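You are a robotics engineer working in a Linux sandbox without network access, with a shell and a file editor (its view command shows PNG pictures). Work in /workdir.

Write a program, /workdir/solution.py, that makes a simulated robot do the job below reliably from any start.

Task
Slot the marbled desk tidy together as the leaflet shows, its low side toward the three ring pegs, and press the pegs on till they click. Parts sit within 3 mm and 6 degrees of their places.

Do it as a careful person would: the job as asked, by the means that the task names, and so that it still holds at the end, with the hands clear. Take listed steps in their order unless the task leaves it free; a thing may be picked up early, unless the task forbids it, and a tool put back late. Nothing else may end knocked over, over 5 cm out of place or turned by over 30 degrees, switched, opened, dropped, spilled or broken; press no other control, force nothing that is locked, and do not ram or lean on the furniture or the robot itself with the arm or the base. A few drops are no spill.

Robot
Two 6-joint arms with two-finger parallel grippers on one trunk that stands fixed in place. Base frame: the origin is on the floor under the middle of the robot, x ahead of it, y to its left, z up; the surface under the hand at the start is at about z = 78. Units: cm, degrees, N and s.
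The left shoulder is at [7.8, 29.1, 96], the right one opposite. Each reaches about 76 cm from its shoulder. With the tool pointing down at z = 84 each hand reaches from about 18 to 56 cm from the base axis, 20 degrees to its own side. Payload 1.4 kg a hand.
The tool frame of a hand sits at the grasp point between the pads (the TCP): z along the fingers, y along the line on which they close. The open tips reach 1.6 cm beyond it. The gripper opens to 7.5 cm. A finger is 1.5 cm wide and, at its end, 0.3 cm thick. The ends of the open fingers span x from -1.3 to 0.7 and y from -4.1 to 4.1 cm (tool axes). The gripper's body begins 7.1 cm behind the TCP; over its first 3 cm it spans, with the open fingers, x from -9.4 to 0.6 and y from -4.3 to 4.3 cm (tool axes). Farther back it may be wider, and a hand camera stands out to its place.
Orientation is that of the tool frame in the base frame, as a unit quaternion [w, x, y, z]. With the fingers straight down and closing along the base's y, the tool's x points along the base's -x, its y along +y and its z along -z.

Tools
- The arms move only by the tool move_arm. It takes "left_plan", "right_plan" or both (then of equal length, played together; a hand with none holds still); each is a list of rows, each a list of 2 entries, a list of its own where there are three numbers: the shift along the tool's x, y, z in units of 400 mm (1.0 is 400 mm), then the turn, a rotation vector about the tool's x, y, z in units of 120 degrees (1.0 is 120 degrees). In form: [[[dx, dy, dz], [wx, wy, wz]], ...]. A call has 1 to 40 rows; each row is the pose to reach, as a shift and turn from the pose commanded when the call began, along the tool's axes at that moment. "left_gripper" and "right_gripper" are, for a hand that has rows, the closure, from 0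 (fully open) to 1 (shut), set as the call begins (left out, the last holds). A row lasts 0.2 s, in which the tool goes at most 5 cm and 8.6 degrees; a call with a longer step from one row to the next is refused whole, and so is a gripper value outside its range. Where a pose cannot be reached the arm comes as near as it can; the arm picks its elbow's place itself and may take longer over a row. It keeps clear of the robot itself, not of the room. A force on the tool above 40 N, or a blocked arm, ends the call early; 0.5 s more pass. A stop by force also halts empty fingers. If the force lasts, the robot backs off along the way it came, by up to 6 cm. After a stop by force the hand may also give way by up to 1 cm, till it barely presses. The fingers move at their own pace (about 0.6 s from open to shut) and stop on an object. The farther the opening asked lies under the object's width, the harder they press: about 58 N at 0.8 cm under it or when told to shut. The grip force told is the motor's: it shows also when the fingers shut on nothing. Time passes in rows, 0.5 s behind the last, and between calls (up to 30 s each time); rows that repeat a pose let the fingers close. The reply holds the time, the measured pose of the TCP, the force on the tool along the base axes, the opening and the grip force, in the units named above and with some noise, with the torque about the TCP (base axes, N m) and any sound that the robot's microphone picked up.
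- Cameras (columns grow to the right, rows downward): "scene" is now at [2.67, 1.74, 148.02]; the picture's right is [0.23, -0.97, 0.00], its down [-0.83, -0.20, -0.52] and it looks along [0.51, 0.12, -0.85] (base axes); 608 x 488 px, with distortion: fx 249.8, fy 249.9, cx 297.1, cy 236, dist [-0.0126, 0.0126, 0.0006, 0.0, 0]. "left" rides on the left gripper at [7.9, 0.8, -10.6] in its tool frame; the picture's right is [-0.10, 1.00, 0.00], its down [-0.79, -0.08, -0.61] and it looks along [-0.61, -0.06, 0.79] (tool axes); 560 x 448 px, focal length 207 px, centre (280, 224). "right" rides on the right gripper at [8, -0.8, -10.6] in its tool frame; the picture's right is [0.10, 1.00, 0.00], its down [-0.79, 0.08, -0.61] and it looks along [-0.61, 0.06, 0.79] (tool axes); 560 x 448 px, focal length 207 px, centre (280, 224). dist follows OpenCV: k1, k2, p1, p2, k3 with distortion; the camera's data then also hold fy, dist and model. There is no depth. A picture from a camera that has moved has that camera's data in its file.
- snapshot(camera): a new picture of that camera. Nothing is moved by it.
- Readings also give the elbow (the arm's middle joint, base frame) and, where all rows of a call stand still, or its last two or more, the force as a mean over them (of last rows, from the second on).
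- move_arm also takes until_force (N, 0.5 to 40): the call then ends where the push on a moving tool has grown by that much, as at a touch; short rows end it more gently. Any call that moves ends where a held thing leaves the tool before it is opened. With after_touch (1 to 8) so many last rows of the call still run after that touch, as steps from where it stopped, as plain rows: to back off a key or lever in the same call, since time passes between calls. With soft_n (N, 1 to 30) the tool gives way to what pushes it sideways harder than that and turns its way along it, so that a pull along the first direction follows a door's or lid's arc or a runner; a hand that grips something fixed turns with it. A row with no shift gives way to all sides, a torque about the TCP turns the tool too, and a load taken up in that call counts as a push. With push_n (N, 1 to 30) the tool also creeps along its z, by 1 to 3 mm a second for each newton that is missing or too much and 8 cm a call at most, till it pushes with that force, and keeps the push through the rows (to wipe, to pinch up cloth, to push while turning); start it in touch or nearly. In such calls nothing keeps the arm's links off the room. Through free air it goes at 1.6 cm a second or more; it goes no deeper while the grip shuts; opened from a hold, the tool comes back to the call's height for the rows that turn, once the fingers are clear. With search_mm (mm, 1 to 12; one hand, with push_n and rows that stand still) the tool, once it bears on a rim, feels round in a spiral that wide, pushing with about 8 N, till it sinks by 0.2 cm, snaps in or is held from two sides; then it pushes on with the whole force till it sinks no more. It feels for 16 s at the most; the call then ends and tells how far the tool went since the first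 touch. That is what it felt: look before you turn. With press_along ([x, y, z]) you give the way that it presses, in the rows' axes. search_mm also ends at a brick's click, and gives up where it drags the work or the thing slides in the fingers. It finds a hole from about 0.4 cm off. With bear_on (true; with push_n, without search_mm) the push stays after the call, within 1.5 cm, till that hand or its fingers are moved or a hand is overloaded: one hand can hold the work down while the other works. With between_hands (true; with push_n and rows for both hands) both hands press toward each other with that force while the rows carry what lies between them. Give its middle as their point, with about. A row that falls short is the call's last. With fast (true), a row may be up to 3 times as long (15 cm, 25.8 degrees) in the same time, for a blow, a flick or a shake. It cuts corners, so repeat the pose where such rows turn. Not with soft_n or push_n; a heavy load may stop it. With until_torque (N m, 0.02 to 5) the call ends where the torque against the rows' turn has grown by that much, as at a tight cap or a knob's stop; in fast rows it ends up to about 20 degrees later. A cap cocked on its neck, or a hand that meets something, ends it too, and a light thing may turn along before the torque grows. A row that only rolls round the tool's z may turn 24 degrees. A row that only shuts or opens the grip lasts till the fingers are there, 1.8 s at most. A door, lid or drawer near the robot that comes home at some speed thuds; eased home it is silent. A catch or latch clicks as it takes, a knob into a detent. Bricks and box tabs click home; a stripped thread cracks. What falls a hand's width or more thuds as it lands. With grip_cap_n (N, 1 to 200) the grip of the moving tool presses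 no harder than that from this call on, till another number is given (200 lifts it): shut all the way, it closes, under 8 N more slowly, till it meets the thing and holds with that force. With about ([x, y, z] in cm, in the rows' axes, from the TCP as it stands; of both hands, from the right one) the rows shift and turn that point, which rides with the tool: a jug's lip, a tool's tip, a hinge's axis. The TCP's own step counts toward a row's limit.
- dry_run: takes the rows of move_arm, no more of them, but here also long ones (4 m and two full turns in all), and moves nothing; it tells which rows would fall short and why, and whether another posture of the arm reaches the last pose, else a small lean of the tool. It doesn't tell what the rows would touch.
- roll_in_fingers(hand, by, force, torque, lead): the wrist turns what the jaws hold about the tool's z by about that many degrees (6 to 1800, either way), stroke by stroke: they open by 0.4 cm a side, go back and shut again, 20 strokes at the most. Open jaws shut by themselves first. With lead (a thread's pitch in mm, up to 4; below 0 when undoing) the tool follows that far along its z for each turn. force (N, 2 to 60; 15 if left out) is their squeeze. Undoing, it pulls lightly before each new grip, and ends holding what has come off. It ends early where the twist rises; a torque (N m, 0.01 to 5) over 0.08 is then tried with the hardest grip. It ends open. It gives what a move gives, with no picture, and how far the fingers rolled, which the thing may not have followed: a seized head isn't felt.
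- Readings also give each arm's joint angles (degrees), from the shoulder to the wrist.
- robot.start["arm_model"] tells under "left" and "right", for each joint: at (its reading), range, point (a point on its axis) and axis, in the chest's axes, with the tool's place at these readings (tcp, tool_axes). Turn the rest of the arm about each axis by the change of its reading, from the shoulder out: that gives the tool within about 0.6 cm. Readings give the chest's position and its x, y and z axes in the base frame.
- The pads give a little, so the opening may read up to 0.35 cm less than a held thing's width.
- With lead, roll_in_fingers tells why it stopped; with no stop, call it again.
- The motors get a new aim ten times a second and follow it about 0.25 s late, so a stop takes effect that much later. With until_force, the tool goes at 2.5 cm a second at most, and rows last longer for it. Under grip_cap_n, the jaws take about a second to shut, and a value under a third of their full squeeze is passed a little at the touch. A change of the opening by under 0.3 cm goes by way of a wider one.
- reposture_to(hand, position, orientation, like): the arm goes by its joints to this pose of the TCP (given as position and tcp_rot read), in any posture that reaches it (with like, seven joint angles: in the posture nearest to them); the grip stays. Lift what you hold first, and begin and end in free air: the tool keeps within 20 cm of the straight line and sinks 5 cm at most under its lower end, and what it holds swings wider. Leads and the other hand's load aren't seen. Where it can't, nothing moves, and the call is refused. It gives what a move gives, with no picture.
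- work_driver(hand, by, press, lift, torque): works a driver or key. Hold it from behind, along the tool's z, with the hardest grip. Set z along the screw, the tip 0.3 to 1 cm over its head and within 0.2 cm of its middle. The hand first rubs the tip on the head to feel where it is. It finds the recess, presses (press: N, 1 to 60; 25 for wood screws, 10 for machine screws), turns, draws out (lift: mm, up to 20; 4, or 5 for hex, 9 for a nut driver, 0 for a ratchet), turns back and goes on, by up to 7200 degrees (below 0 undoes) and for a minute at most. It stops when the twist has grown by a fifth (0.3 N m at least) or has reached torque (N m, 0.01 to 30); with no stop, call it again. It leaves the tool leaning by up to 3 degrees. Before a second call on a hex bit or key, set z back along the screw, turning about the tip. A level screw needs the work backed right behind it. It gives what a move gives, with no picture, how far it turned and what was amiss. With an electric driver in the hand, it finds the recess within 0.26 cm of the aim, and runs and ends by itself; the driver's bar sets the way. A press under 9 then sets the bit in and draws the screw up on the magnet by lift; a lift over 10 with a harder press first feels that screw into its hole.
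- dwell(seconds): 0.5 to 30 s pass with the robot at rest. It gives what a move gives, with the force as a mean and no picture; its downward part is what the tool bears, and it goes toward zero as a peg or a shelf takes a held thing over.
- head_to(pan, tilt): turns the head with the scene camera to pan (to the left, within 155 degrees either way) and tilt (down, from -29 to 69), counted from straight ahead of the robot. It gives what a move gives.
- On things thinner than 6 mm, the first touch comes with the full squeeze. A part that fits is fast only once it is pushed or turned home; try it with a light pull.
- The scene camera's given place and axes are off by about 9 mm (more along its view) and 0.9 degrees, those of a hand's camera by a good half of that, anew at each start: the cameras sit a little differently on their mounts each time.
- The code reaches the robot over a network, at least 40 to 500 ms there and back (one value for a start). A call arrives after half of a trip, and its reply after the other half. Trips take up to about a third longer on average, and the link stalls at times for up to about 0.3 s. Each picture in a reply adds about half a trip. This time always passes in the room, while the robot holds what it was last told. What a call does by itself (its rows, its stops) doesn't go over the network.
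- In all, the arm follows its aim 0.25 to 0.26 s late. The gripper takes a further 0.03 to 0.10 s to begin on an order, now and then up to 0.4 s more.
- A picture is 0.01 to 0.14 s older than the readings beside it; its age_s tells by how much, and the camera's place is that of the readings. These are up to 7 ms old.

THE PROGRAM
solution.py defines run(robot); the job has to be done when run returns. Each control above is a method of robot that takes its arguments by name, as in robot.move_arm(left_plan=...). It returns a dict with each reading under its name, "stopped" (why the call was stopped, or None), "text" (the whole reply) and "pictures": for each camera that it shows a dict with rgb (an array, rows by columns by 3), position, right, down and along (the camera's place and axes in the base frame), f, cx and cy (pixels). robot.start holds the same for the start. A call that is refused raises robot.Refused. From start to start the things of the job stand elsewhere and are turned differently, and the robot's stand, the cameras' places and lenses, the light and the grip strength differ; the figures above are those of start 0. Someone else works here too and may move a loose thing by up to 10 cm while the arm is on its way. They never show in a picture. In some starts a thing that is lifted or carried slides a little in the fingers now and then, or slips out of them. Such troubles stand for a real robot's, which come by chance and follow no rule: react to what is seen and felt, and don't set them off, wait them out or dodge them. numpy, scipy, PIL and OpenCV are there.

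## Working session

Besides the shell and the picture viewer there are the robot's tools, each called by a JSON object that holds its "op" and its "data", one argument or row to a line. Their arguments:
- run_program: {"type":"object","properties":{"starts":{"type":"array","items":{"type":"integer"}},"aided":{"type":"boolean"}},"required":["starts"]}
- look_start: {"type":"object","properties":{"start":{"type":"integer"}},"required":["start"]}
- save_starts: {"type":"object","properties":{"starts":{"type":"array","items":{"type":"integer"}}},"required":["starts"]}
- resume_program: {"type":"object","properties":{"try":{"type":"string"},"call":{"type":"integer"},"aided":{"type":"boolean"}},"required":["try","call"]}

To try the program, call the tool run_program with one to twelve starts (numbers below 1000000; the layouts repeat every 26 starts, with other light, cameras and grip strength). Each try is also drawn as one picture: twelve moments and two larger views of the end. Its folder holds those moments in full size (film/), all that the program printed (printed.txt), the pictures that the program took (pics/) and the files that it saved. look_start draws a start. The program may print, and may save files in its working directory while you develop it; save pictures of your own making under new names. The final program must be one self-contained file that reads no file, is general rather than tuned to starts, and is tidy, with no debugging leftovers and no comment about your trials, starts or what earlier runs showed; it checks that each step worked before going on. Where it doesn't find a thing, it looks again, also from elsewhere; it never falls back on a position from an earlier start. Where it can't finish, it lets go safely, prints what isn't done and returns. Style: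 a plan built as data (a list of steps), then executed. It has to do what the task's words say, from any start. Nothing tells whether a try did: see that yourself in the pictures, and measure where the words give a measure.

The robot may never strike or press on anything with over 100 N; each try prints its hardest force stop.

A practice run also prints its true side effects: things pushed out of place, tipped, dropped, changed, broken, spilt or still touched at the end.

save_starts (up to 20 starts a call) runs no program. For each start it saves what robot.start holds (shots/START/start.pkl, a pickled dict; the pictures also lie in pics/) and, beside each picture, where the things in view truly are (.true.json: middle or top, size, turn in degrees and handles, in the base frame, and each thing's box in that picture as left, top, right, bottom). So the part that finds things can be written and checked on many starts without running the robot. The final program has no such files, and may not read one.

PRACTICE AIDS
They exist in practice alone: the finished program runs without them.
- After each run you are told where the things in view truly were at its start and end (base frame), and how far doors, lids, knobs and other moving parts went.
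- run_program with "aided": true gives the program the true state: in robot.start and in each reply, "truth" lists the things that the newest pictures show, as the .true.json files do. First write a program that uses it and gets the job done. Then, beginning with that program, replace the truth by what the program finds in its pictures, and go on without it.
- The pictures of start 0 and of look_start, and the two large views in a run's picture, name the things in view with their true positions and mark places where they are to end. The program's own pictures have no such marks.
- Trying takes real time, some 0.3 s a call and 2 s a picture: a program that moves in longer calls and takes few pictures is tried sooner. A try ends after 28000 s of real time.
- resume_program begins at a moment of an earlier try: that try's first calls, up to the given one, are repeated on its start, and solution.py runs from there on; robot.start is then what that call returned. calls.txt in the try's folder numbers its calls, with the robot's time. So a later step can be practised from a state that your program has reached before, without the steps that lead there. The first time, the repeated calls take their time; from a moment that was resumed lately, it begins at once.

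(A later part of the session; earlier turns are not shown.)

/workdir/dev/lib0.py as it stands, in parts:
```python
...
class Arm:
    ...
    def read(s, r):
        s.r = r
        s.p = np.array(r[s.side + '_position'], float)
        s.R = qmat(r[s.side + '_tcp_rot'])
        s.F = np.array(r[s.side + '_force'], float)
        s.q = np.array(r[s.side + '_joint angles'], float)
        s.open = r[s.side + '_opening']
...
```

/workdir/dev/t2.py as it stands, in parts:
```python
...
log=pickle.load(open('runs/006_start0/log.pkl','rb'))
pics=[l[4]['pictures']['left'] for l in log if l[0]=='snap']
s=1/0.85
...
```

View /workdir/pics/a.png

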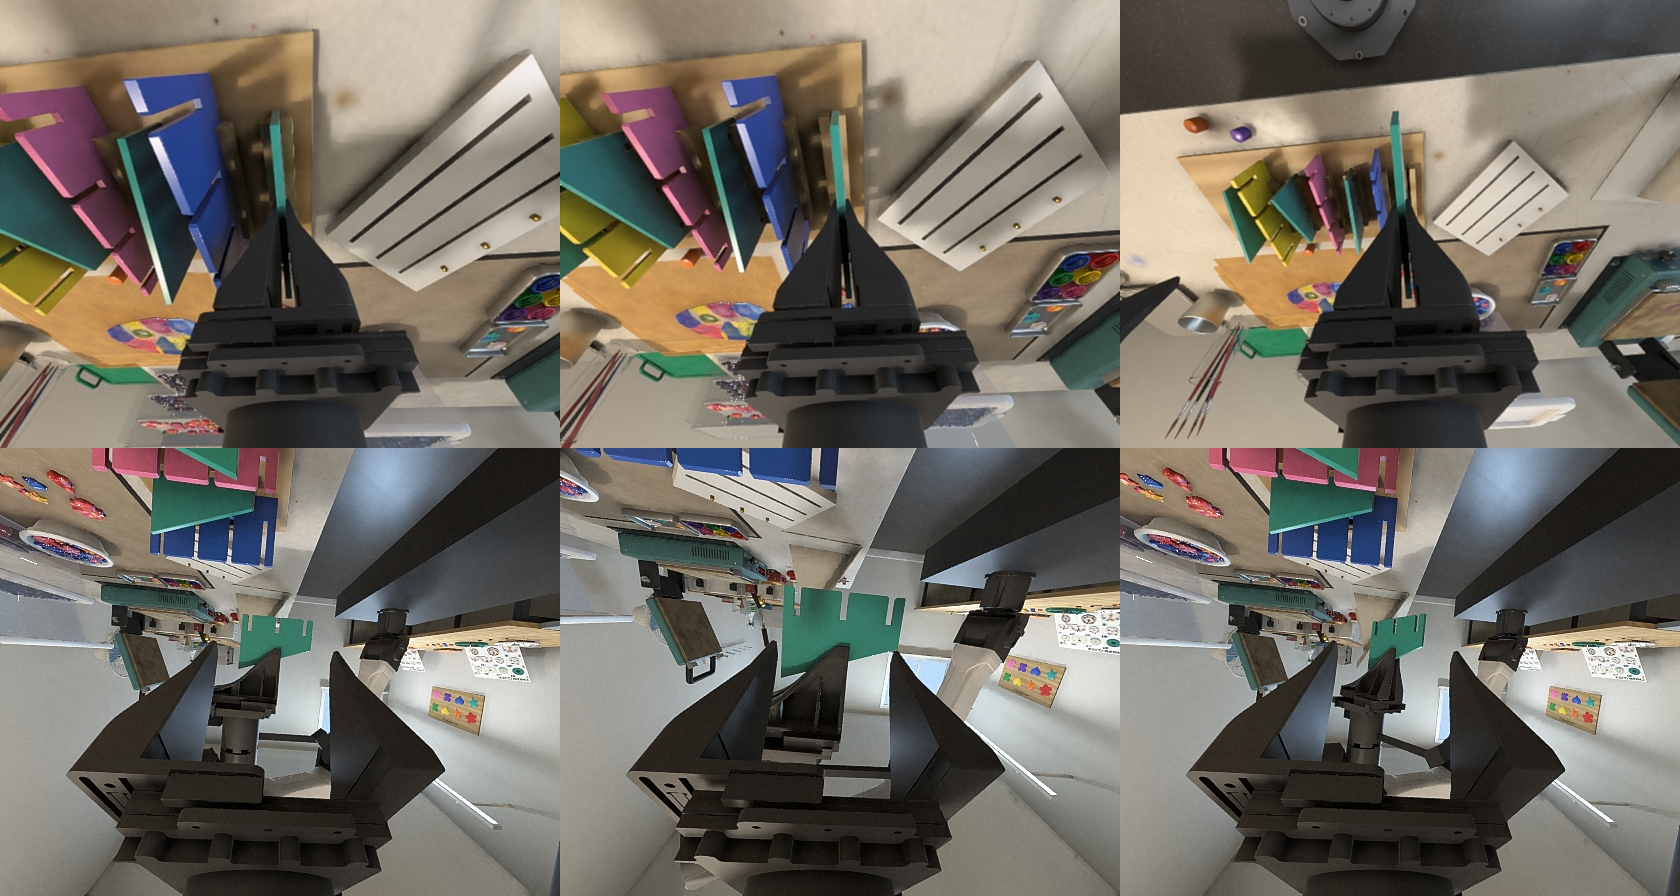

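```bash
cd /workdir; ls runs/007_start0/pics/*right.png; python3 -c "
from PIL import Image
import glob
f=sorted(glob.glob('runs/007_start0/pics/*right.png'))
a=Image.open(f[2]).crop((190,120,370,300)).resize((900,900),Image.BICUBIC)
b=Image.open(f[5]).crop((170,100,395,325)).resize((900,900),Image.BICUBIC)
M=Image.new('RGB',(1800,900));M.paste(a,(0,0));M.paste(b,(900,0));M.save('pics/a.png')"
```

```text
runs/007_start0/pics/000_right.png
runs/007_start0/pics/017_right.png
runs/007_start0/pics/019_right.png
runs/007_start0/pics/023_right.png
runs/007_start0/pics/044_right.png
runs/007_start0/pics/046_right.png
runs/007_start0/pics/050_right.png
```

View /workdir/pics/a.png

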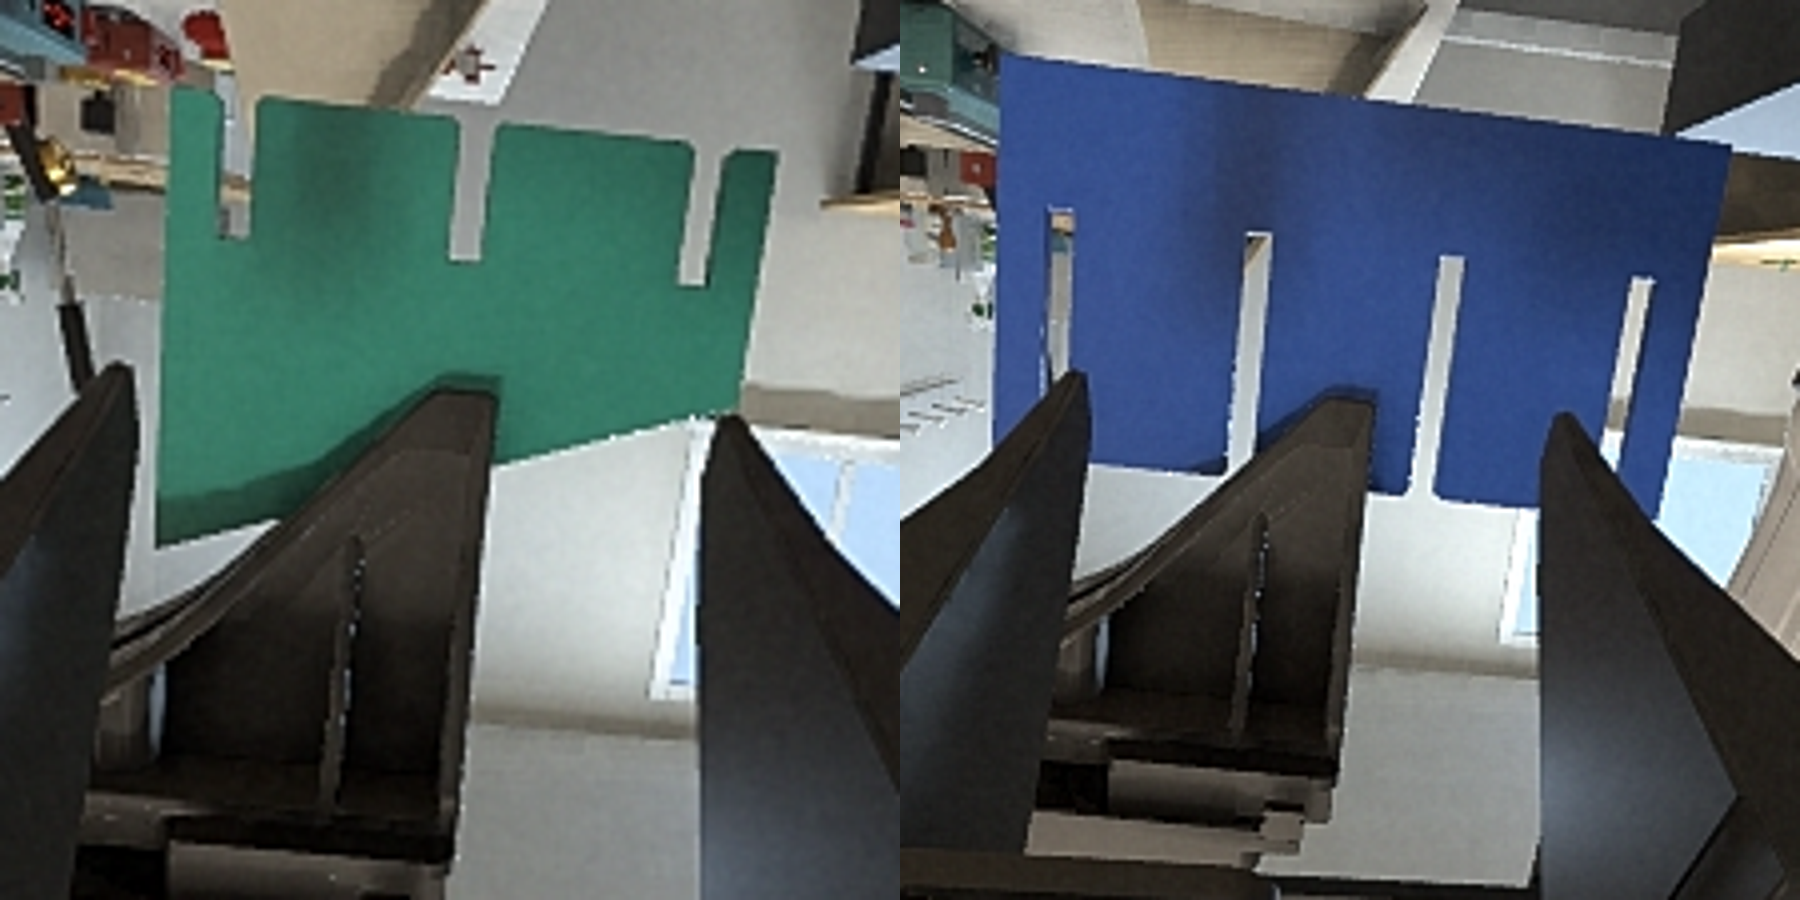

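```bash
cd /workdir
cat > dev/p1_geom.py <<'E'
"""Builds the marbled desk tidy: three long panels, four cross panels, three ring pegs.

The arms' readings are several degrees off, so every part is measured in the pictures of the
hand cameras, by fitting a model of its edges, and the hands are steered by what is measured.
Lengths are in cm, angles in degrees, and poses are 4 x 4 matrices.
"""
import cv2
import numpy as np
from scipy.spatial.transform import Rotation

# ---------------------------------------------------------------- poses

RAD = np.pi / 180


def turn(vector):
    return cv2.Rodrigues(np.asarray(vector, float) * RAD)[0]


def turn_of(matrix):
    return Rotation.from_matrix(matrix[:3, :3]).as_rotvec(degrees=True)


def pose(position=(0, 0, 0), rotation=None):
    out = np.eye(4)
    out[:3, 3] = position
    if rotation is not None:
        out[:3, :3] = rotation
    return out


def shift(x=0.0, y=0.0, z=0.0):
    return pose((x, y, z))


def spin(x=0.0, y=0.0, z=0.0):
    return pose(rotation=turn((x, y, z)))


def step(six):
    return pose(six[:3], turn(six[3:]))


def six_of(frame):
    return np.r_[frame[:3, 3], turn_of(frame)]


def inv(frame):
    return pose(-frame[:3, :3].T @ frame[:3, 3], frame[:3, :3].T)


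def apply(frame, points):
    return np.asarray(points, float) @ frame[:3, :3].T + frame[:3, 3]


def flat(x, y, z, yaw):
    return pose((x, y, z), turn((0, 0, yaw)))


def yaw_of(frame):
    return np.arctan2(frame[1, 0], frame[0, 0]) / RAD


def wrap(angle):
    return (angle + 180) % 360 - 180


def unit(vectors):
    return vectors / np.maximum(np.linalg.norm(vectors, axis=-1, keepdims=True), 1e-9)


def cross_matrix(v):
    return np.array([[0, -v[2], v[1]], [v[2], 0, -v[0]], [-v[1], v[0], 0]])


def adjoint(frame):
    """Carries a small step (shift, turn) given in this frame's axes into its parent's."""
    out = np.zeros((6, 6))
    out[:3, :3] = out[3:, 3:] = frame[:3, :3]
    out[:3, 3:] = cross_matrix(frame[:3, 3]) @ frame[:3, :3] * RAD
    return out


def spread(*sigmas):
    return np.diag(np.square(np.array(sigmas, float)))


E
cat > dev/p2_shapes.py <<'E'
# ---------------------------------------------------------------- the kit

THICK = 0.5                                   # of every panel
SLOT = 0.58                                   # width of slots and grooves
CHAMFER = 0.2
LONG_HALF, CROSS_HALF = 8.0, 5.4
LONG_SLOTS = (-6.6, -2.2, 2.2, 6.6)
LONG_SLOT_FLOOR, CROSS_SLOT_DEPTH = 3.2, 2.5
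CROSS_SLOTS = (-4.2, 0.0, 4.2)
HEIGHT = {"blue": 8.7, "yellow": 7.2, "pink": 5.7, "teal": 6.5}     # at the panel's middle
CROSS_SLOPE = 1.5 / 4.2
BASE_HALF, BASE_HEIGHT = (9.0, 8.0), 1.5      # the base's frame lies on its top face
GROOVE_Y = {"blue": 5.4, "yellow": 1.2, "pink": -3.0}
GROOVE_HALF, GROOVE_DEPTH = 8.04, 0.7
STUD_X, STUD_Y, STUD_RADIUS, STUD_HEIGHT = (-4.4, 0.0, 4.4), -6.2, 0.3, 0.8
PEG_RADIUS, PEG_HEIGHT = 0.9, 2.2
BOARD_HALF, BOARD_HEIGHT = (9.5, 18.5), 0.9   # the rack's frame lies on its board
RACK_Y = tuple(15.8 - 4.4 * i for i in range(7))
RAIL_HALF, RAIL_HEIGHT, RAIL_GAP, RAIL_THICK = 4.0, 2.0, 0.7, 0.8


class Shape:
    """Edges to look for, and convex blocks that hide what lies behind them.

    An edge is (start, end, normal of one face, normal of the other, colour). With two equal
    normals it is a marking on a face, and they point away from the named colour.
    """

    def __init__(self, edges=(), blocks=(), rounds=()):
        self.edges, self.blocks, self.rounds = list(edges), list(blocks), list(rounds)

    def __add__(self, other):
        return Shape(self.edges + other.edges, self.blocks + other.blocks, self.rounds + other.rounds)


def block(x, y, z, slope=0.0):
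    """Six half-spaces (n, d), n . p <= d; the top may rise along x."""
    return np.array([[-1, 0, 0, -x[0]], [1, 0, 0, x[1]], [0, -1, 0, -y[0]], [0, 1, 0, y[1]],
                     [0, 0, -1, -z[0]], [-slope, 0, 1, z[1]]], float)


def prism_edges(outline, y, colour):
    """The edges of an anticlockwise outline in x and z that is drawn out between two y."""
    points = np.array([(x, 0, z) for x, z in outline], float)
    along = unit(np.roll(points, -1, 0) - points)
    normals = np.c_[along[:, 2], np.zeros(len(points)), -along[:, 0]]
    edges = []
    for i, point in enumerate(points):
        following = points[(i + 1) % len(points)]
        for level, face in zip(y, (-1, 1)):
            edges.append((point + (0, level, 0), following + (0, level, 0), normals[i], (0, face, 0), colour))
        if np.cross(along[i - 1], along[i])[1] < 0:
            edges.append((point + (0, y[0], 0), point + (0, y[1], 0), normals[i - 1], normals[i], colour))
    return edges


def box(x, y, z, colour=None):
    outline = [(x[0], z[0]), (x[1], z[0]), (x[1], z[1]), (x[0], z[1])]
    return Shape(prism_edges(outline, y, colour) if colour else [], [block(x, y, z)])


def slot_outline(x, mouth, floor):
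    """One slot, passed from -x to +x if it opens downward, else from +x to -x."""
    way = np.sign(floor - mouth)
    half = [(SLOT / 2 + CHAMFER, mouth), (SLOT / 2, mouth + way * CHAMFER), (SLOT / 2, floor)]
    return [(x - way * dx, z) for dx, z in half] + [(x + way * dx, z) for dx, z in half[::-1]]


def teeth(half, slots):
    ends = [-half] + [x + side * SLOT / 2 for x in slots for side in (-1, 1)] + [half]
    return list(zip(ends[::2], ends[1::2]))


def panel_shape(colour):
    """A panel's frame lies in the middle of its lower edge; a cross panel is high at +x."""
    y, top = (-THICK / 2, THICK / 2), HEIGHT[colour]
    if colour == "teal":
        half = CROSS_HALF
        outline = [(-half, 0)] + [p for x in CROSS_SLOTS for p in slot_outline(x, 0, CROSS_SLOT_DEPTH)]
        outline += [(half, 0), (half, top + half * CROSS_SLOPE), (-half, top - half * CROSS_SLOPE)]
        blocks = [block((-half, half), y, (CROSS_SLOT_DEPTH, top), CROSS_SLOPE)]
        blocks += [block(x, y, (0, CROSS_SLOT_DEPTH)) for x in teeth(half, CROSS_SLOTS)]
    else:
        half = LONG_HALF
        outline = [(-half, 0), (half, 0), (half, top)]
        outline += [p for x in LONG_SLOTS[::-1] for p in slot_outline(x, top, LONG_SLOT_FLOOR)] + [(-half, top)]
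        blocks = [block((-half, half), y, (0, LONG_SLOT_FLOOR))]
        blocks += [block(x, y, (LONG_SLOT_FLOOR, top)) for x in teeth(half, LONG_SLOTS)]
    return Shape(prism_edges(outline, y, colour), blocks)


def marking(x, y, colour, inside):
    """A rectangle on the plane z = 0 with the colour inside it or outside it."""
    corners = np.array([(x[0], y[0], 0), (x[1], y[0], 0), (x[1], y[1], 0), (x[0], y[1], 0)], float)
    outward = np.array([(0, -1, 0), (1, 0, 0), (0, 1, 0), (-1, 0, 0)], float) * (1 if inside else -1)
    return Shape([(corners[i], corners[(i + 1) % 4], outward[i], outward[i], colour) for i in range(4)])


def base_shape(free_grooves, free_studs):
    x, y = (-BASE_HALF[0], BASE_HALF[0]), (-BASE_HALF[1], BASE_HALF[1])
    shape = marking(x, y, "rim", True) + box(x, y, (-BASE_HEIGHT, -0.05))
    for colour in free_grooves:
        middle = GROOVE_Y[colour]
        shape += marking((-GROOVE_HALF, GROOVE_HALF), (middle - SLOT / 2, middle + SLOT / 2), "white", False)
    for stud in free_studs:
        shape += Shape(rounds=[((stud, STUD_Y, 0), ((STUD_RADIUS, 0), (STUD_RADIUS, STUD_HEIGHT - 0.2)), "brass")])
    return shape


def rack_shape():
    x, y = (-BOARD_HALF[0], BOARD_HALF[0]), (-BOARD_HALF[1], BOARD_HALF[1])
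    shape = box(x, y, (-BOARD_HEIGHT, 0), "wood")
    for middle in RACK_Y:
        for near in (middle + RAIL_GAP / 2, middle - RAIL_GAP / 2 - RAIL_THICK):
            shape += box((-RAIL_HALF, RAIL_HALF), (near, near + RAIL_THICK), (0, RAIL_HEIGHT))
    return shape


def peg_shape(colour):
    """A peg's frame lies in the middle of its foot."""
    profile = ((PEG_RADIUS, 0), (PEG_RADIUS, PEG_HEIGHT - 0.4), (PEG_RADIUS - 0.4, PEG_HEIGHT))
    inner = PEG_RADIUS * 0.7
    return Shape(blocks=[block((-inner, inner), (-inner, inner), (0, PEG_HEIGHT - 0.2))],
                 rounds=[((0, 0, 0), profile, colour)])


E
cat > dev/p3_vision.py <<'E'
# ---------------------------------------------------------------- fitting shapes to pictures

# Colour: hue, its tolerance, and the least saturation, after white balance.
COLOURS = {"teal": (172, 30, 0.30), "blue": (225, 18, 0.35), "pink": (332, 22, 0.25),
           "yellow": (57, 13, 0.50), "wood": (37, 14, 0.25), "orange": (20, 11, 0.55),
           "purple": (264, 20, 0.35), "brass": (44, 18, 0.35)}
KINDS = list(COLOURS) + ["white", "rim"]


class Picture:
    def __init__(self, data):
        self.f = np.array([data["f"], data.get("fy", data["f"])], float)
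        self.centre = np.array([data["cx"], data["cy"]], float) - 0.5
        self.dist = np.asarray(data.get("dist", np.zeros(5)), float)
        u, _, v = np.linalg.svd(np.array([data["right"], data["down"], data["along"]], float).T)
        self.camera = pose(data["position"], u @ v)
        rgb = np.asarray(data["rgb"], np.float32)
        few = rgb[::4, ::4].reshape(-1, 3)
        high, low = few.max(1), few.min(1)
        grey = few[(low > 0.65 * high) & (high > np.percentile(high, 50)) & (high < 250)]
        white = np.median(grey / grey.mean(1, keepdims=True), 0) if len(grey) > 100 else np.ones(3)
        self.rgb = (rgb / white).astype(np.float32)
        self.hsv = cv2.cvtColor(cv2.GaussianBlur(self.rgb, (0, 0), 0.7) / 255, cv2.COLOR_RGB2HSV)
        self.free = np.ones(rgb.shape[:2], np.uint8)      # where the gripper hides nothing
        self.maps = {}

    def project(self, points):
        """Pixels of points that are given in the camera's axes."""
        xy = points[..., :2] / np.maximum(points[..., 2:], 0.5)
        if self.dist.any():
            k1, k2, p1, p2, k3 = self.dist
            xy = np.clip(xy, -2, 2)
            x, y = xy[..., 0], xy[..., 1]
            r2 = x * x + y * y
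            radial = 1 + r2 * (k1 + r2 * (k2 + r2 * k3))
            xy = np.stack([x * radial + 2 * p1 * x * y + p2 * (r2 + 2 * x * x),
                           y * radial + p1 * (r2 + 2 * y * y) + 2 * p2 * x * y], -1)
        return xy * self.f + self.centre

    def rays(self, pixels):
        matrix = np.array([[self.f[0], 0, self.centre[0]], [0, self.f[1], self.centre[1]], [0, 0, 1]])
        xy = cv2.undistortPoints(np.asarray(pixels, float).reshape(-1, 1, 2), matrix, self.dist)[:, 0]
        return np.c_[xy, np.ones(len(xy))] @ self.camera[:3, :3].T

    def on_level(self, pixels, z):
        rays, eye = self.rays(pixels), self.camera[:3, 3]
        return eye + rays * (z - eye[2]) / np.minimum(rays[:, 2:], -1e-3)

    def shows(self, pixels, margin=3):
        size = np.array(self.free.shape[::-1])
        inside = ((pixels >= margin) & (pixels <= size - 1 - margin)).all(-1)
        index = np.clip(np.rint(pixels), 0, size - 1).astype(int)
        return inside & (self.free[index[..., 1], index[..., 0]] > 0)

    def likeness(self, kind):
        """How much each pixel looks like that colour, from 0 to 1; for white, its lightness."""
        if kind not in self.maps:
            hue, saturation, value = cv2.split(self.hsv)
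            if kind in COLOURS:
                middle, tolerance, least = COLOURS[kind]
                like = np.clip(2.5 - 2 * np.abs(wrap(hue - middle)) / tolerance, 0, 1)
                like *= np.clip((saturation - least) / 0.15 + 0.7, 0, 1) * np.clip(value / 0.06 - 0.7, 0, 1)
            else:
                like = np.log(self.rgb.min(2) + 12) * (1.5 if kind == "white" else 6.0)
            self.maps[kind] = like.astype(np.float32)
        return self.maps[kind]


def read_at(image, pixels):
    xy = pixels.astype(np.float32)
    return cv2.remap(image, xy[..., 0], xy[..., 1], cv2.INTER_LINEAR, borderMode=cv2.BORDER_REPLICATE)


def round_edges(foot, profile, colour, eye):
    """The outline of a turned body, as seen from the eye, in short edges."""
    angles = np.arange(24) * 15 * RAD
    ring = np.c_[np.cos(angles), np.sin(angles), np.zeros(24)]
    points = np.vstack([ring * radius + (0, 0, z) for radius, z in profile]) + foot
    ahead = unit(points.mean(0) - eye)
    side = unit(np.cross(ahead, (0.3, 0.5, 0.1)))
    seen = (points - eye) @ np.array([side, np.cross(ahead, side)]).T / ((points - eye) @ ahead)[:, None]
    hull = points[cv2.convexHull((seen * 1000).astype(np.float32), returnPoints=False).ravel()]
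    edges = []
    for start, end in zip(hull, np.roll(hull, -1, 0)):
        outward = unit(np.cross(end - start, start - eye))
        outward *= np.sign(outward @ (start - points.mean(0)))
        edges.append((start, end, outward, outward, colour))
    return edges


def hidden(points, eye, parts):
    """Which of the points lie behind a block of the parts, each a (shape, pose)."""
    out = np.zeros(len(points), bool)
    for shape, frame in parts:
        if shape.blocks:
            planes, back = np.array(shape.blocks), inv(frame)
            start = apply(back, points)
            rate = np.einsum("bpk,nk->nbp", planes[..., :3], apply(back, eye) - start)
            room = planes[..., 3] - np.einsum("bpk,nk->nbp", planes[..., :3], start)
            when = room / np.where(np.abs(rate) < 1e-9, 1e-9, rate)
            enter = np.where(rate < -1e-9, when, 0).max(2).clip(0)
            leave = np.where(rate >= -1e-9, when, 1).min(2).clip(None, 1)
            out |= (enter < leave).any(1)
    return out


class Outline:
    """Points on the visible outline of a body (a list of parts) with that pose in the camera."""

    def __init__(self, picture, body, frame, others=(), spacing=4.0, clip=True):
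        eye = inv(frame)[:3, 3]
        rows = []
        for number, (shape, place) in enumerate(body):
            local_eye = apply(inv(place), eye)
            edges = shape.edges + [e for r in shape.rounds for e in round_edges(*r, local_eye)]
            if not edges:
                continue
            start, end, one, other = (np.array([e[i] for e in edges], float) for i in range(4))
            view = local_eye - start
            keep = ((one * view).sum(1) * (other * view).sum(1) < 0) | (one == other).all(1)
            ends = apply(frame @ place, np.array([start, end]))
            length = np.linalg.norm(np.diff(picture.project(ends), axis=0)[0], axis=1)
            count = np.where(keep & (length > 1.5), np.clip(np.rint(length / spacing), 1, 70), 0).astype(int)
            which = np.repeat(np.arange(len(edges)), count)
            part = (np.arange(len(which)) - np.repeat(np.cumsum(count) - count, count) + 0.5) / count[which]
            rotation = place[:3, :3].T
            rows.append(np.c_[apply(place, start[which] + part[:, None] * (end - start)[which]),
                              unit(end - start)[which] @ rotation, unit(one + other)[which] @ rotation,
                              np.array([KINDS.index(e[4]) for e in edges])[which],
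                              np.full(len(which), number), count[which]])
        rows = np.vstack(rows) if rows else np.zeros((0, 12))
        seen = apply(frame, rows[:, :3])
        keep = seen[:, 2] > 2
        if clip:
            keep &= picture.shows(picture.project(seen))
        rows = rows[keep]
        across = unit(np.cross(rows[:, 3:6], rows[:, :3] - eye))
        across *= np.sign((across * rows[:, 6:9]).sum(1, keepdims=True))
        keep = ~hidden(rows[:, :3] + 0.04 * across, eye, body)
        for side in (-0.15, 0.15):
            keep &= ~hidden(apply(frame, rows[:, :3] + side * across), np.zeros(3), others)
        rows = rows[keep]
        self.points, self.along, self.across = rows[:, :3], rows[:, 3:6], across[keep]
        self.kind, self.part = rows[:, 9].astype(int), rows[:, 10].astype(int)
        self.weight = np.minimum(1, 12 / rows[:, 11]) ** 0.5      # a long edge shares its errors

    def in_picture(self, picture, frame):
        """Pixels, outward normals, and how the former move along the latter with a step of the body."""
        seen = apply(frame, self.points)
        pixels = picture.project(seen)
        tangent = unit(picture.project(seen + 0.01 * self.along @ frame[:3, :3].T) - pixels)
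        normal = tangent[:, ::-1] * (1, -1)
        outward = picture.project(seen + 0.01 * self.across @ frame[:3, :3].T) - pixels
        normal *= np.where((normal * outward).sum(1, keepdims=True) < 0, -1, 1)
        gain = normal * picture.f / seen[:, 2:]
        gain = np.c_[gain, -(gain * seen[:, :2]).sum(1) / seen[:, 2]] @ frame[:3, :3]
        return pixels, normal, np.c_[gain, np.cross(self.points, gain) * RAD]


def edge_profiles(picture, outline, pixels, normal, reach):
    """Offsets along each normal, and how much the picture looks like that edge at each of them."""
    offsets = np.arange(-reach - 2, reach + 2.01, 0.5)
    line = pixels[:, None] + offsets[:, None] * normal[:, None]
    tangent = (normal[:, ::-1] * (1, -1))[:, None]
    colour = sum(read_at(picture.rgb, line + t * tangent) for t in (-1, 0, 1)) / 3
    change = colour[:, 5:-3] - colour[:, 3:-5]
    slope = np.sqrt((change ** 2).mean(2))
    level = colour[:, 4:-4].mean(2) + 25
    agree = np.zeros_like(slope)
    for kind in np.unique(outline.kind):
        rows = outline.kind == kind
        like = read_at(picture.likeness(KINDS[kind]), line[rows])
        agree[rows] = np.clip(like[:, :-8] - like[:, 8:], 0, 1)
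        if KINDS[kind] not in COLOURS:
            slope[rows] = np.maximum(-change[rows].mean(2), 0)
    strength = slope / (slope + 0.04 * level) * (0.12 + 0.88 * agree) * picture.shows(line[:, 4:-4], 1)
    return offsets[4:-4], slope, strength


def edge_offsets(offsets, slope, strength, expected, sigma):
    """The likeliest edge near the expected offset, to a fraction of a pixel, and its strength."""
    peak = (slope[:, 1:-1] >= slope[:, :-2]) & (slope[:, 1:-1] > slope[:, 2:])
    near = np.exp(-0.5 * ((offsets[1:-1] - expected[:, None]) / sigma) ** 2)
    best = (strength[:, 1:-1] * peak * near).argmax(1) + 1
    rows = np.arange(len(best))
    before, at, after = (slope[rows, best + i] for i in (-1, 0, 1))
    fraction = np.clip((before - after) / np.minimum(before - 2 * at + after, -1e-6) / 2, -0.5, 0.5)
    return offsets[best] + 0.5 * fraction, strength[rows, best] * peak[rows, best - 1]


class Fit:
    """A body's pose in the camera, the information on it, and the share of the outline that was seen."""

    def __init__(self, frame, information, outline, hits):
        self.frame, self.information, self.outline, self.hits = frame, information, outline, hits
        self.count = int(hits.sum())
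        self.share = self.count / max(len(hits), 1)

    def share_of(self, *parts):
        rows = np.isin(self.outline.part, parts)
        return (self.hits[rows].mean() if rows.any() else 0.0), int(rows.sum())


EDGE_NOISE = 0.7      # pixels


def fit(picture, body, guess, covariance, others=(), reaches=(6, 3, 2), start=None):
    """Moves the body's pose in the camera from the guess till its outline lies on the picture's edges."""
    frame = guess if start is None else start
    prior = np.linalg.inv(covariance)
    for reach in reaches:
        outline = Outline(picture, body, frame, others)
        if len(outline.points) < 6:
            return Fit(frame, np.zeros((6, 6)), outline, np.zeros(len(outline.points), bool))
        pixels, normal, gain = outline.in_picture(picture, frame)
        profiles = edge_profiles(picture, outline, pixels, normal, reach)
        moved, pull = np.zeros(6), prior @ six_of(inv(frame) @ guess)
        for sigma in np.geomspace(reach * 0.7, max(0.6, reach * 0.25), 5):
            found, strength = edge_offsets(*profiles, gain @ moved, sigma)
            for _ in range(2):
                weight = strength * outline.weight / (1 + ((found - gain @ moved) / sigma) ** 2) ** 2
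                weight /= EDGE_NOISE ** 2
                information = gain.T @ (weight[:, None] * gain)
                moved = np.linalg.solve(information + prior, gain.T @ (weight * found) + pull)
        frame = frame @ step(moved)
    return Fit(frame, information, outline, (np.abs(found - gain @ moved) < 0.9) & (strength > 0.25))


def match(picture, outline, frames, blur):
    """How well the outline agrees with the colours of the picture, for each pose in the camera."""
    total, count = np.zeros(len(frames)), np.zeros(len(frames))
    for kind in np.unique(outline.kind):
        rows = outline.kind == kind
        like = cv2.GaussianBlur(picture.likeness(KINDS[kind]), (0, 0), blur)
        gap = 0.3 * outline.across[rows]
        points = np.vstack([outline.points[rows] - gap, outline.points[rows] + gap]).astype(np.float32)
        for at in range(0, len(frames), 2000):
            some = frames[at:at + 2000].astype(np.float32)
            pixels = picture.project((some[:, :3, :3] @ points.T + some[:, :3, 3:]).transpose(0, 2, 1))
            inside, outside = np.split(read_at(like, pixels), 2, 1)
            shown = np.logical_and(*np.split(picture.shows(pixels), 2, 1))
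            limit = 0.4 if KINDS[kind] == "rim" else 1.0
            total[at:at + 2000] += (np.clip(inside - outside, -limit, limit) * shown).sum(1)
            count[at:at + 2000] += shown.sum(1)
    return total / np.maximum(count, 0.6 * len(outline.points) + 1)


E
cat > dev/dbg.py <<'E'
import pickle,glob,sys,time,json
np.set_printoptions(precision=2, suppress=True, linewidth=170)
def draw(pic,body,frame,others=(),fitres=None,scale=2,im=None,col=(255,0,0),crop=None):
    if im is None: im=cv2.resize(np.clip(pic.rgb,0,255).astype(np.uint8),None,fx=scale,fy=scale,interpolation=cv2.INTER_CUBIC)
    o=fitres.outline if fitres is not None else Outline(pic,body,frame,others)
    px=pic.project(apply(frame,o.points))
    for i,p in enumerate(px):
        c=col if fitres is None else ((0,255,0) if fitres.hits[i] else (255,0,0))
        cv2.circle(im,tuple(np.rint(((p+.5)*scale-.5)*16).astype(int)),16,c,-1,cv2.LINE_AA,4)
    return im
def show(ims,cols=2,name='pics/a.png'):
    h=max(i.shape[0] for i in ims);w=max(i.shape[1] for i in ims)
    M=np.zeros((h*((len(ims)+cols-1)//cols),w*min(cols,len(ims)),3),np.uint8)
    for k,i in enumerate(ims): M[k//cols*h:k//cols*h+i.shape[0],k%cols*w:k%cols*w+i.shape[1]]=i
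    cv2.imwrite(name,M[:,:,::-1])
E
cat > dev/t3.py <<'E'
for f in ('p1_geom','p2_shapes','p3_vision','dbg'): exec(open(f'dev/{f}.py').read())
log=pickle.load(open('runs/007_start0/log.pkl','rb'))
pics=[l[4]['pictures'] for l in log if l[0]=='snap']
R=[p['right'] for p in pics if 'right' in p]
Km=np.array([[206.9,0,279.5],[0,206.9,223.5],[0,0,1]])
ims=[]
for data,col,obj,px in [(R[1],'teal',[(5.4,0),(-5.4,0),(-5.4,4.57),(5.4,8.43)],np.array([(171,88),(778,152),(741,411),(157,548)])/5+(190,120)-.5),
   (R[4],'blue',[(8,0),(-8,0),(-8,8.7),(2.2,3.2),(6.6,3.2),(-2.2,8.7)],np.array([(100,55),(831,145),(758,520),(358,233),(161,209),(523,494)])/4+(170,100)-.5)]:
    pic=Picture(data)
    O=np.array([(x,0,z) for x,z in obj],float)
    ok,rv,tv=cv2.solvePnP(O,px,Km,None,flags=cv2.SOLVEPNP_SQPNP)
    T=pose(tv.ravel(),cv2.Rodrigues(rv)[0])
    body=[(panel_shape(col),np.eye(4))]
    t=time.time();F=fit(pic,body,T,spread(1,1,1,10,10,10));print(time.time()-t,F.share,F.count)
    o=F.outline; p,n,g=o.in_picture(pic,F.frame); off,s=edge_offsets(*edge_profiles(pic,o,p,n,3),np.zeros(len(p)),1.5)
    keys={}
    for P,a,d,ss,gg in zip(o.points,o.across,off,s,g):
        if ss>.3:
            k=('x',round(P[0],2)) if abs(a[0])>.85 else ('z',round(P[2],1) if col!='teal' or P[2]<4 else round(P[0]/3)*3)
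            keys.setdefault(k,[]).append(d/np.linalg.norm(gg[:3]))
    print({k:(len(v),round(float(np.median(v)),3)) for k,v in keys.items() if len(v)>1})
    ims.append(draw(pic,body,F.frame,fitres=F,scale=4)[440:1040,680:1560])
show(ims)
E
python3 dev/t3.py | sed 's/np.float64//g'
```

```text
0.015905380249023438 0.9142857142857143 128
{('z', (0.0)): (24, -0.006), ('x', (-4.49)): (6, -0.025), ('z', (2.5)): (6, 0.067), ('x', (-3.91)): (7, -0.0), ('z', (0.1)): (4, 0.029), ('x', (-0.29)): (7, -0.006), ('x', (0.29)): (7, 0.002), ('x', (3.91)): (7, -0.001), ('x', (4.49)): (7, -0.046), ('x', (5.4)): (23, -0.004), ('z', 6): (3, -0.008), ('z', 3): (5, -0.005), ('z', -3): (8, 0.002), ('z', -6): (3, -0.024), ('x', (-5.4)): (13, -0.006)}
0.02088332176208496 0.8571428571428571 216
{('z', (0.0)): (46, -0.007), ('x', (8.0)): (25, 0.0), ('x', (6.89)): (11, -0.046), ('z', (3.2)): (6, -0.122), ('x', (6.31)): (11, -0.003), ('z', (8.7)): (18, -0.014), ('z', (8.6)): (3, -0.009), ('x', (2.49)): (14, -0.042), ('x', (1.91)): (14, -0.007), ('x', (-1.91)): (14, -0.011), ('x', (-2.49)): (14, -0.035), ('x', (-6.31)): (10, -0.008), ('x', (-6.89)): (12, -0.054), ('x', (-8.0)): (24, -0.0)}
```

View /workdir/pics/a.png

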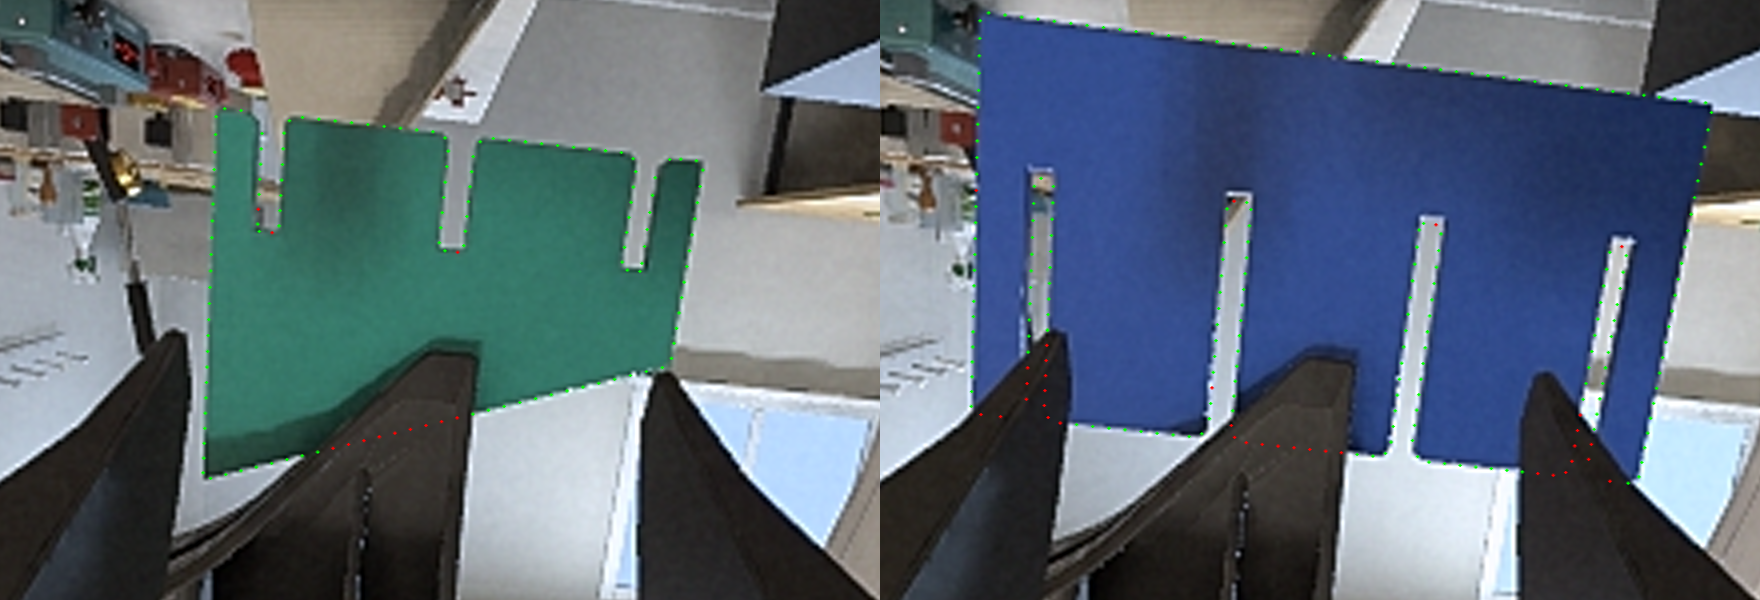

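```bash
cd /workdir; sed -i 's/^SLOT = 0.58 /SLOT = 0.61 /; s/LONG_SLOT_FLOOR, CROSS_SLOT_DEPTH = 3.2, 2.5/LONG_SLOT_FLOOR, CROSS_SLOT_DEPTH = 3.1, 2.45/' dev/p2_shapes.py; cat > dev/t4.py <<'E'
for f in ('p1_geom','p2_shapes','p3_vision','dbg'): exec(open(f'dev/{f}.py').read())
log=pickle.load(open('runs/006_start0/log.pkl','rb'))
pics=[l[4]['pictures']['left'] for l in log if l[0]=='snap']
ims=[]
for k in (5,16):
    im=(255*(pics[k]['rgb']/255.)**.6).astype(np.uint8)
    x0,y0,x1,y1=(120,190,480,400) if k==5 else (120,190,480,400)
    im=cv2.resize(im[y0:y1,x0:x1],None,fx=4,fy=4,interpolation=cv2.INTER_CUBIC)
    ims.append(im)
show(ims,1)
E
python3 dev/t4.py
```

```text
(no output)
```

View /workdir/pics/a.png

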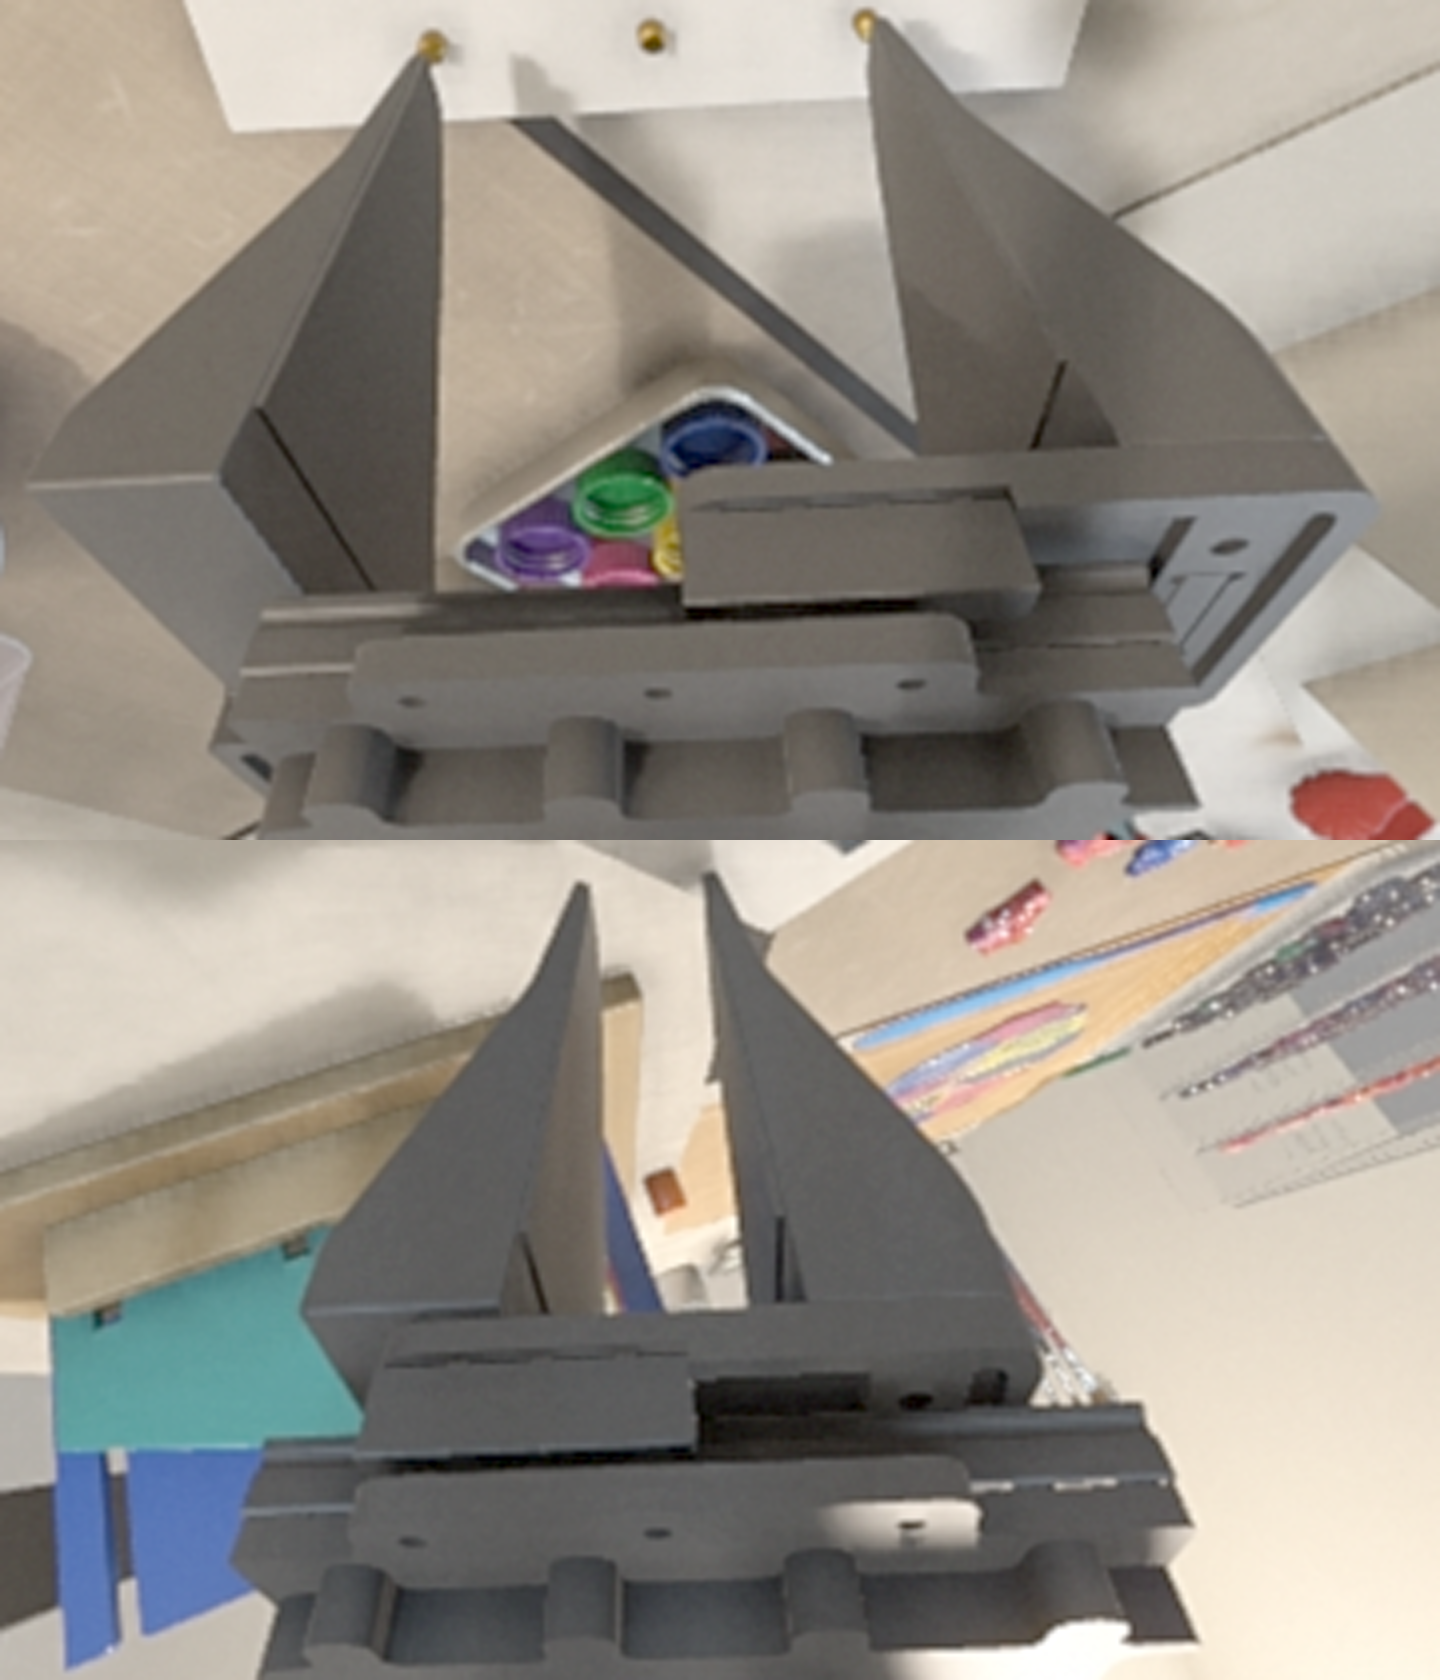

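```bash
cd /workdir; cat > dev/t4.py <<'E'
for f in ('p1_geom','p2_shapes','p3_vision','dbg'): exec(open(f'dev/{f}.py').read())
def tool(r,side):
    q=r[side+'_tcp_rot']; return pose(r[side+'_position'],Rotation.from_quat([*q[1:],q[0]]).as_matrix())
M={}
for side in ('left','right'):
    v=[]
    for s in range(26):
        st=pickle.load(open(f'shots/{s}/start.pkl','rb'))
        v.append(six_of(inv(tool(st,side))@Picture(st['pictures'][side]).camera))
    print(side,np.round(np.mean(v,0),3).tolist(),np.std(v,0)); M[side]=step(np.mean(v,0))
log=pickle.load(open('runs/006_start0/log.pkl','rb'))
pic=Picture([l[4]['pictures']['left'] for l in log if l[0]=='snap'][0]); pic.camera=M['left']
def tri(a,b,sg):
    px=(np.array([a,b])+.5)/4-.5+(120,190); d=unit(pic.rays(px))
    o=[pic.camera[:3,3]-(0,sg*g/2,0) for g in (7.5,1.87)]
    A=[np.eye(3)-np.outer(x,x) for x in d]; P=np.linalg.solve(sum(A),sum(a@x for a,x in zip(A,o)))
    return P,np.linalg.norm(A[0]@(P-o[0]))
for a,b in [((422,50),(582,43)),((335,158),(522,150)),((68,412),(335,400)),((30,487),(301,471)),((218,473),(497,456)),((440,120),(600,112)),((437,480),(603,470)),((258,408),(522,394))]: print('-',*tri(a,b,-1))
for a,b in [((878,17),(710,33)),((965,118),(772,135)),((1235,315),(965,345)),((1325,437),(1015,457)),((1378,508),(1045,530)),((870,90),(709,104)),((918,450),(748,462)),((1062,362),(778,378)),((680,475),(390,490))]: print('+',*tri(a,b,1))
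E
python3 dev/t4.py
```

```text
left [7.941, 0.768, -10.582, -28.461, -31.357, 91.749] [0.12 0.09 0.09 0.06 0.06 0.06]
right [7.927, -0.778, -10.533, -30.558, -27.737, 81.084] [0.09 0.04 0.11 0.06 0.07 0.06]
- [ 0.63 -0.01  1.74] 0.05614949613533571
- [ 0.58 -0.75 -1.08] 0.04734093790622217
- [ 1.1  -2.04 -5.62] 0.019130013904018587
- [ 0.66 -2.37 -6.14] 0.005847353384144114
- [ 0.7  -0.4  -6.12] 0.00798214661897139
- [-0.36  0.21  1.  ] 0.04073016382168064
- [-4.77 -0.15 -3.11] 0.008934229828778359
- [ 0.76 -0.21 -5.46] 0.008151830871238752
+ [0.66 0.32 1.58] 0.015306366696257765
+ [ 0.28  1.06 -0.86] 0.016181038941357744
+ [ 0.51  2.59 -4.92] 0.06879020056304694
+ [ 0.45  2.67 -6.25] 0.015645523951154608
+ [ 0.44  2.68 -6.93] 0.02382526758460051
+ [-0.65  0.23  1.33] 0.010925463929326652
+ [-4.98  0.4  -2.95] 0.022507492184157447
+ [ 0.73  0.55 -5.44] 0.003916693670325409
+ [ 0.59 -3.31 -6.34] 0.001246940940852445
```

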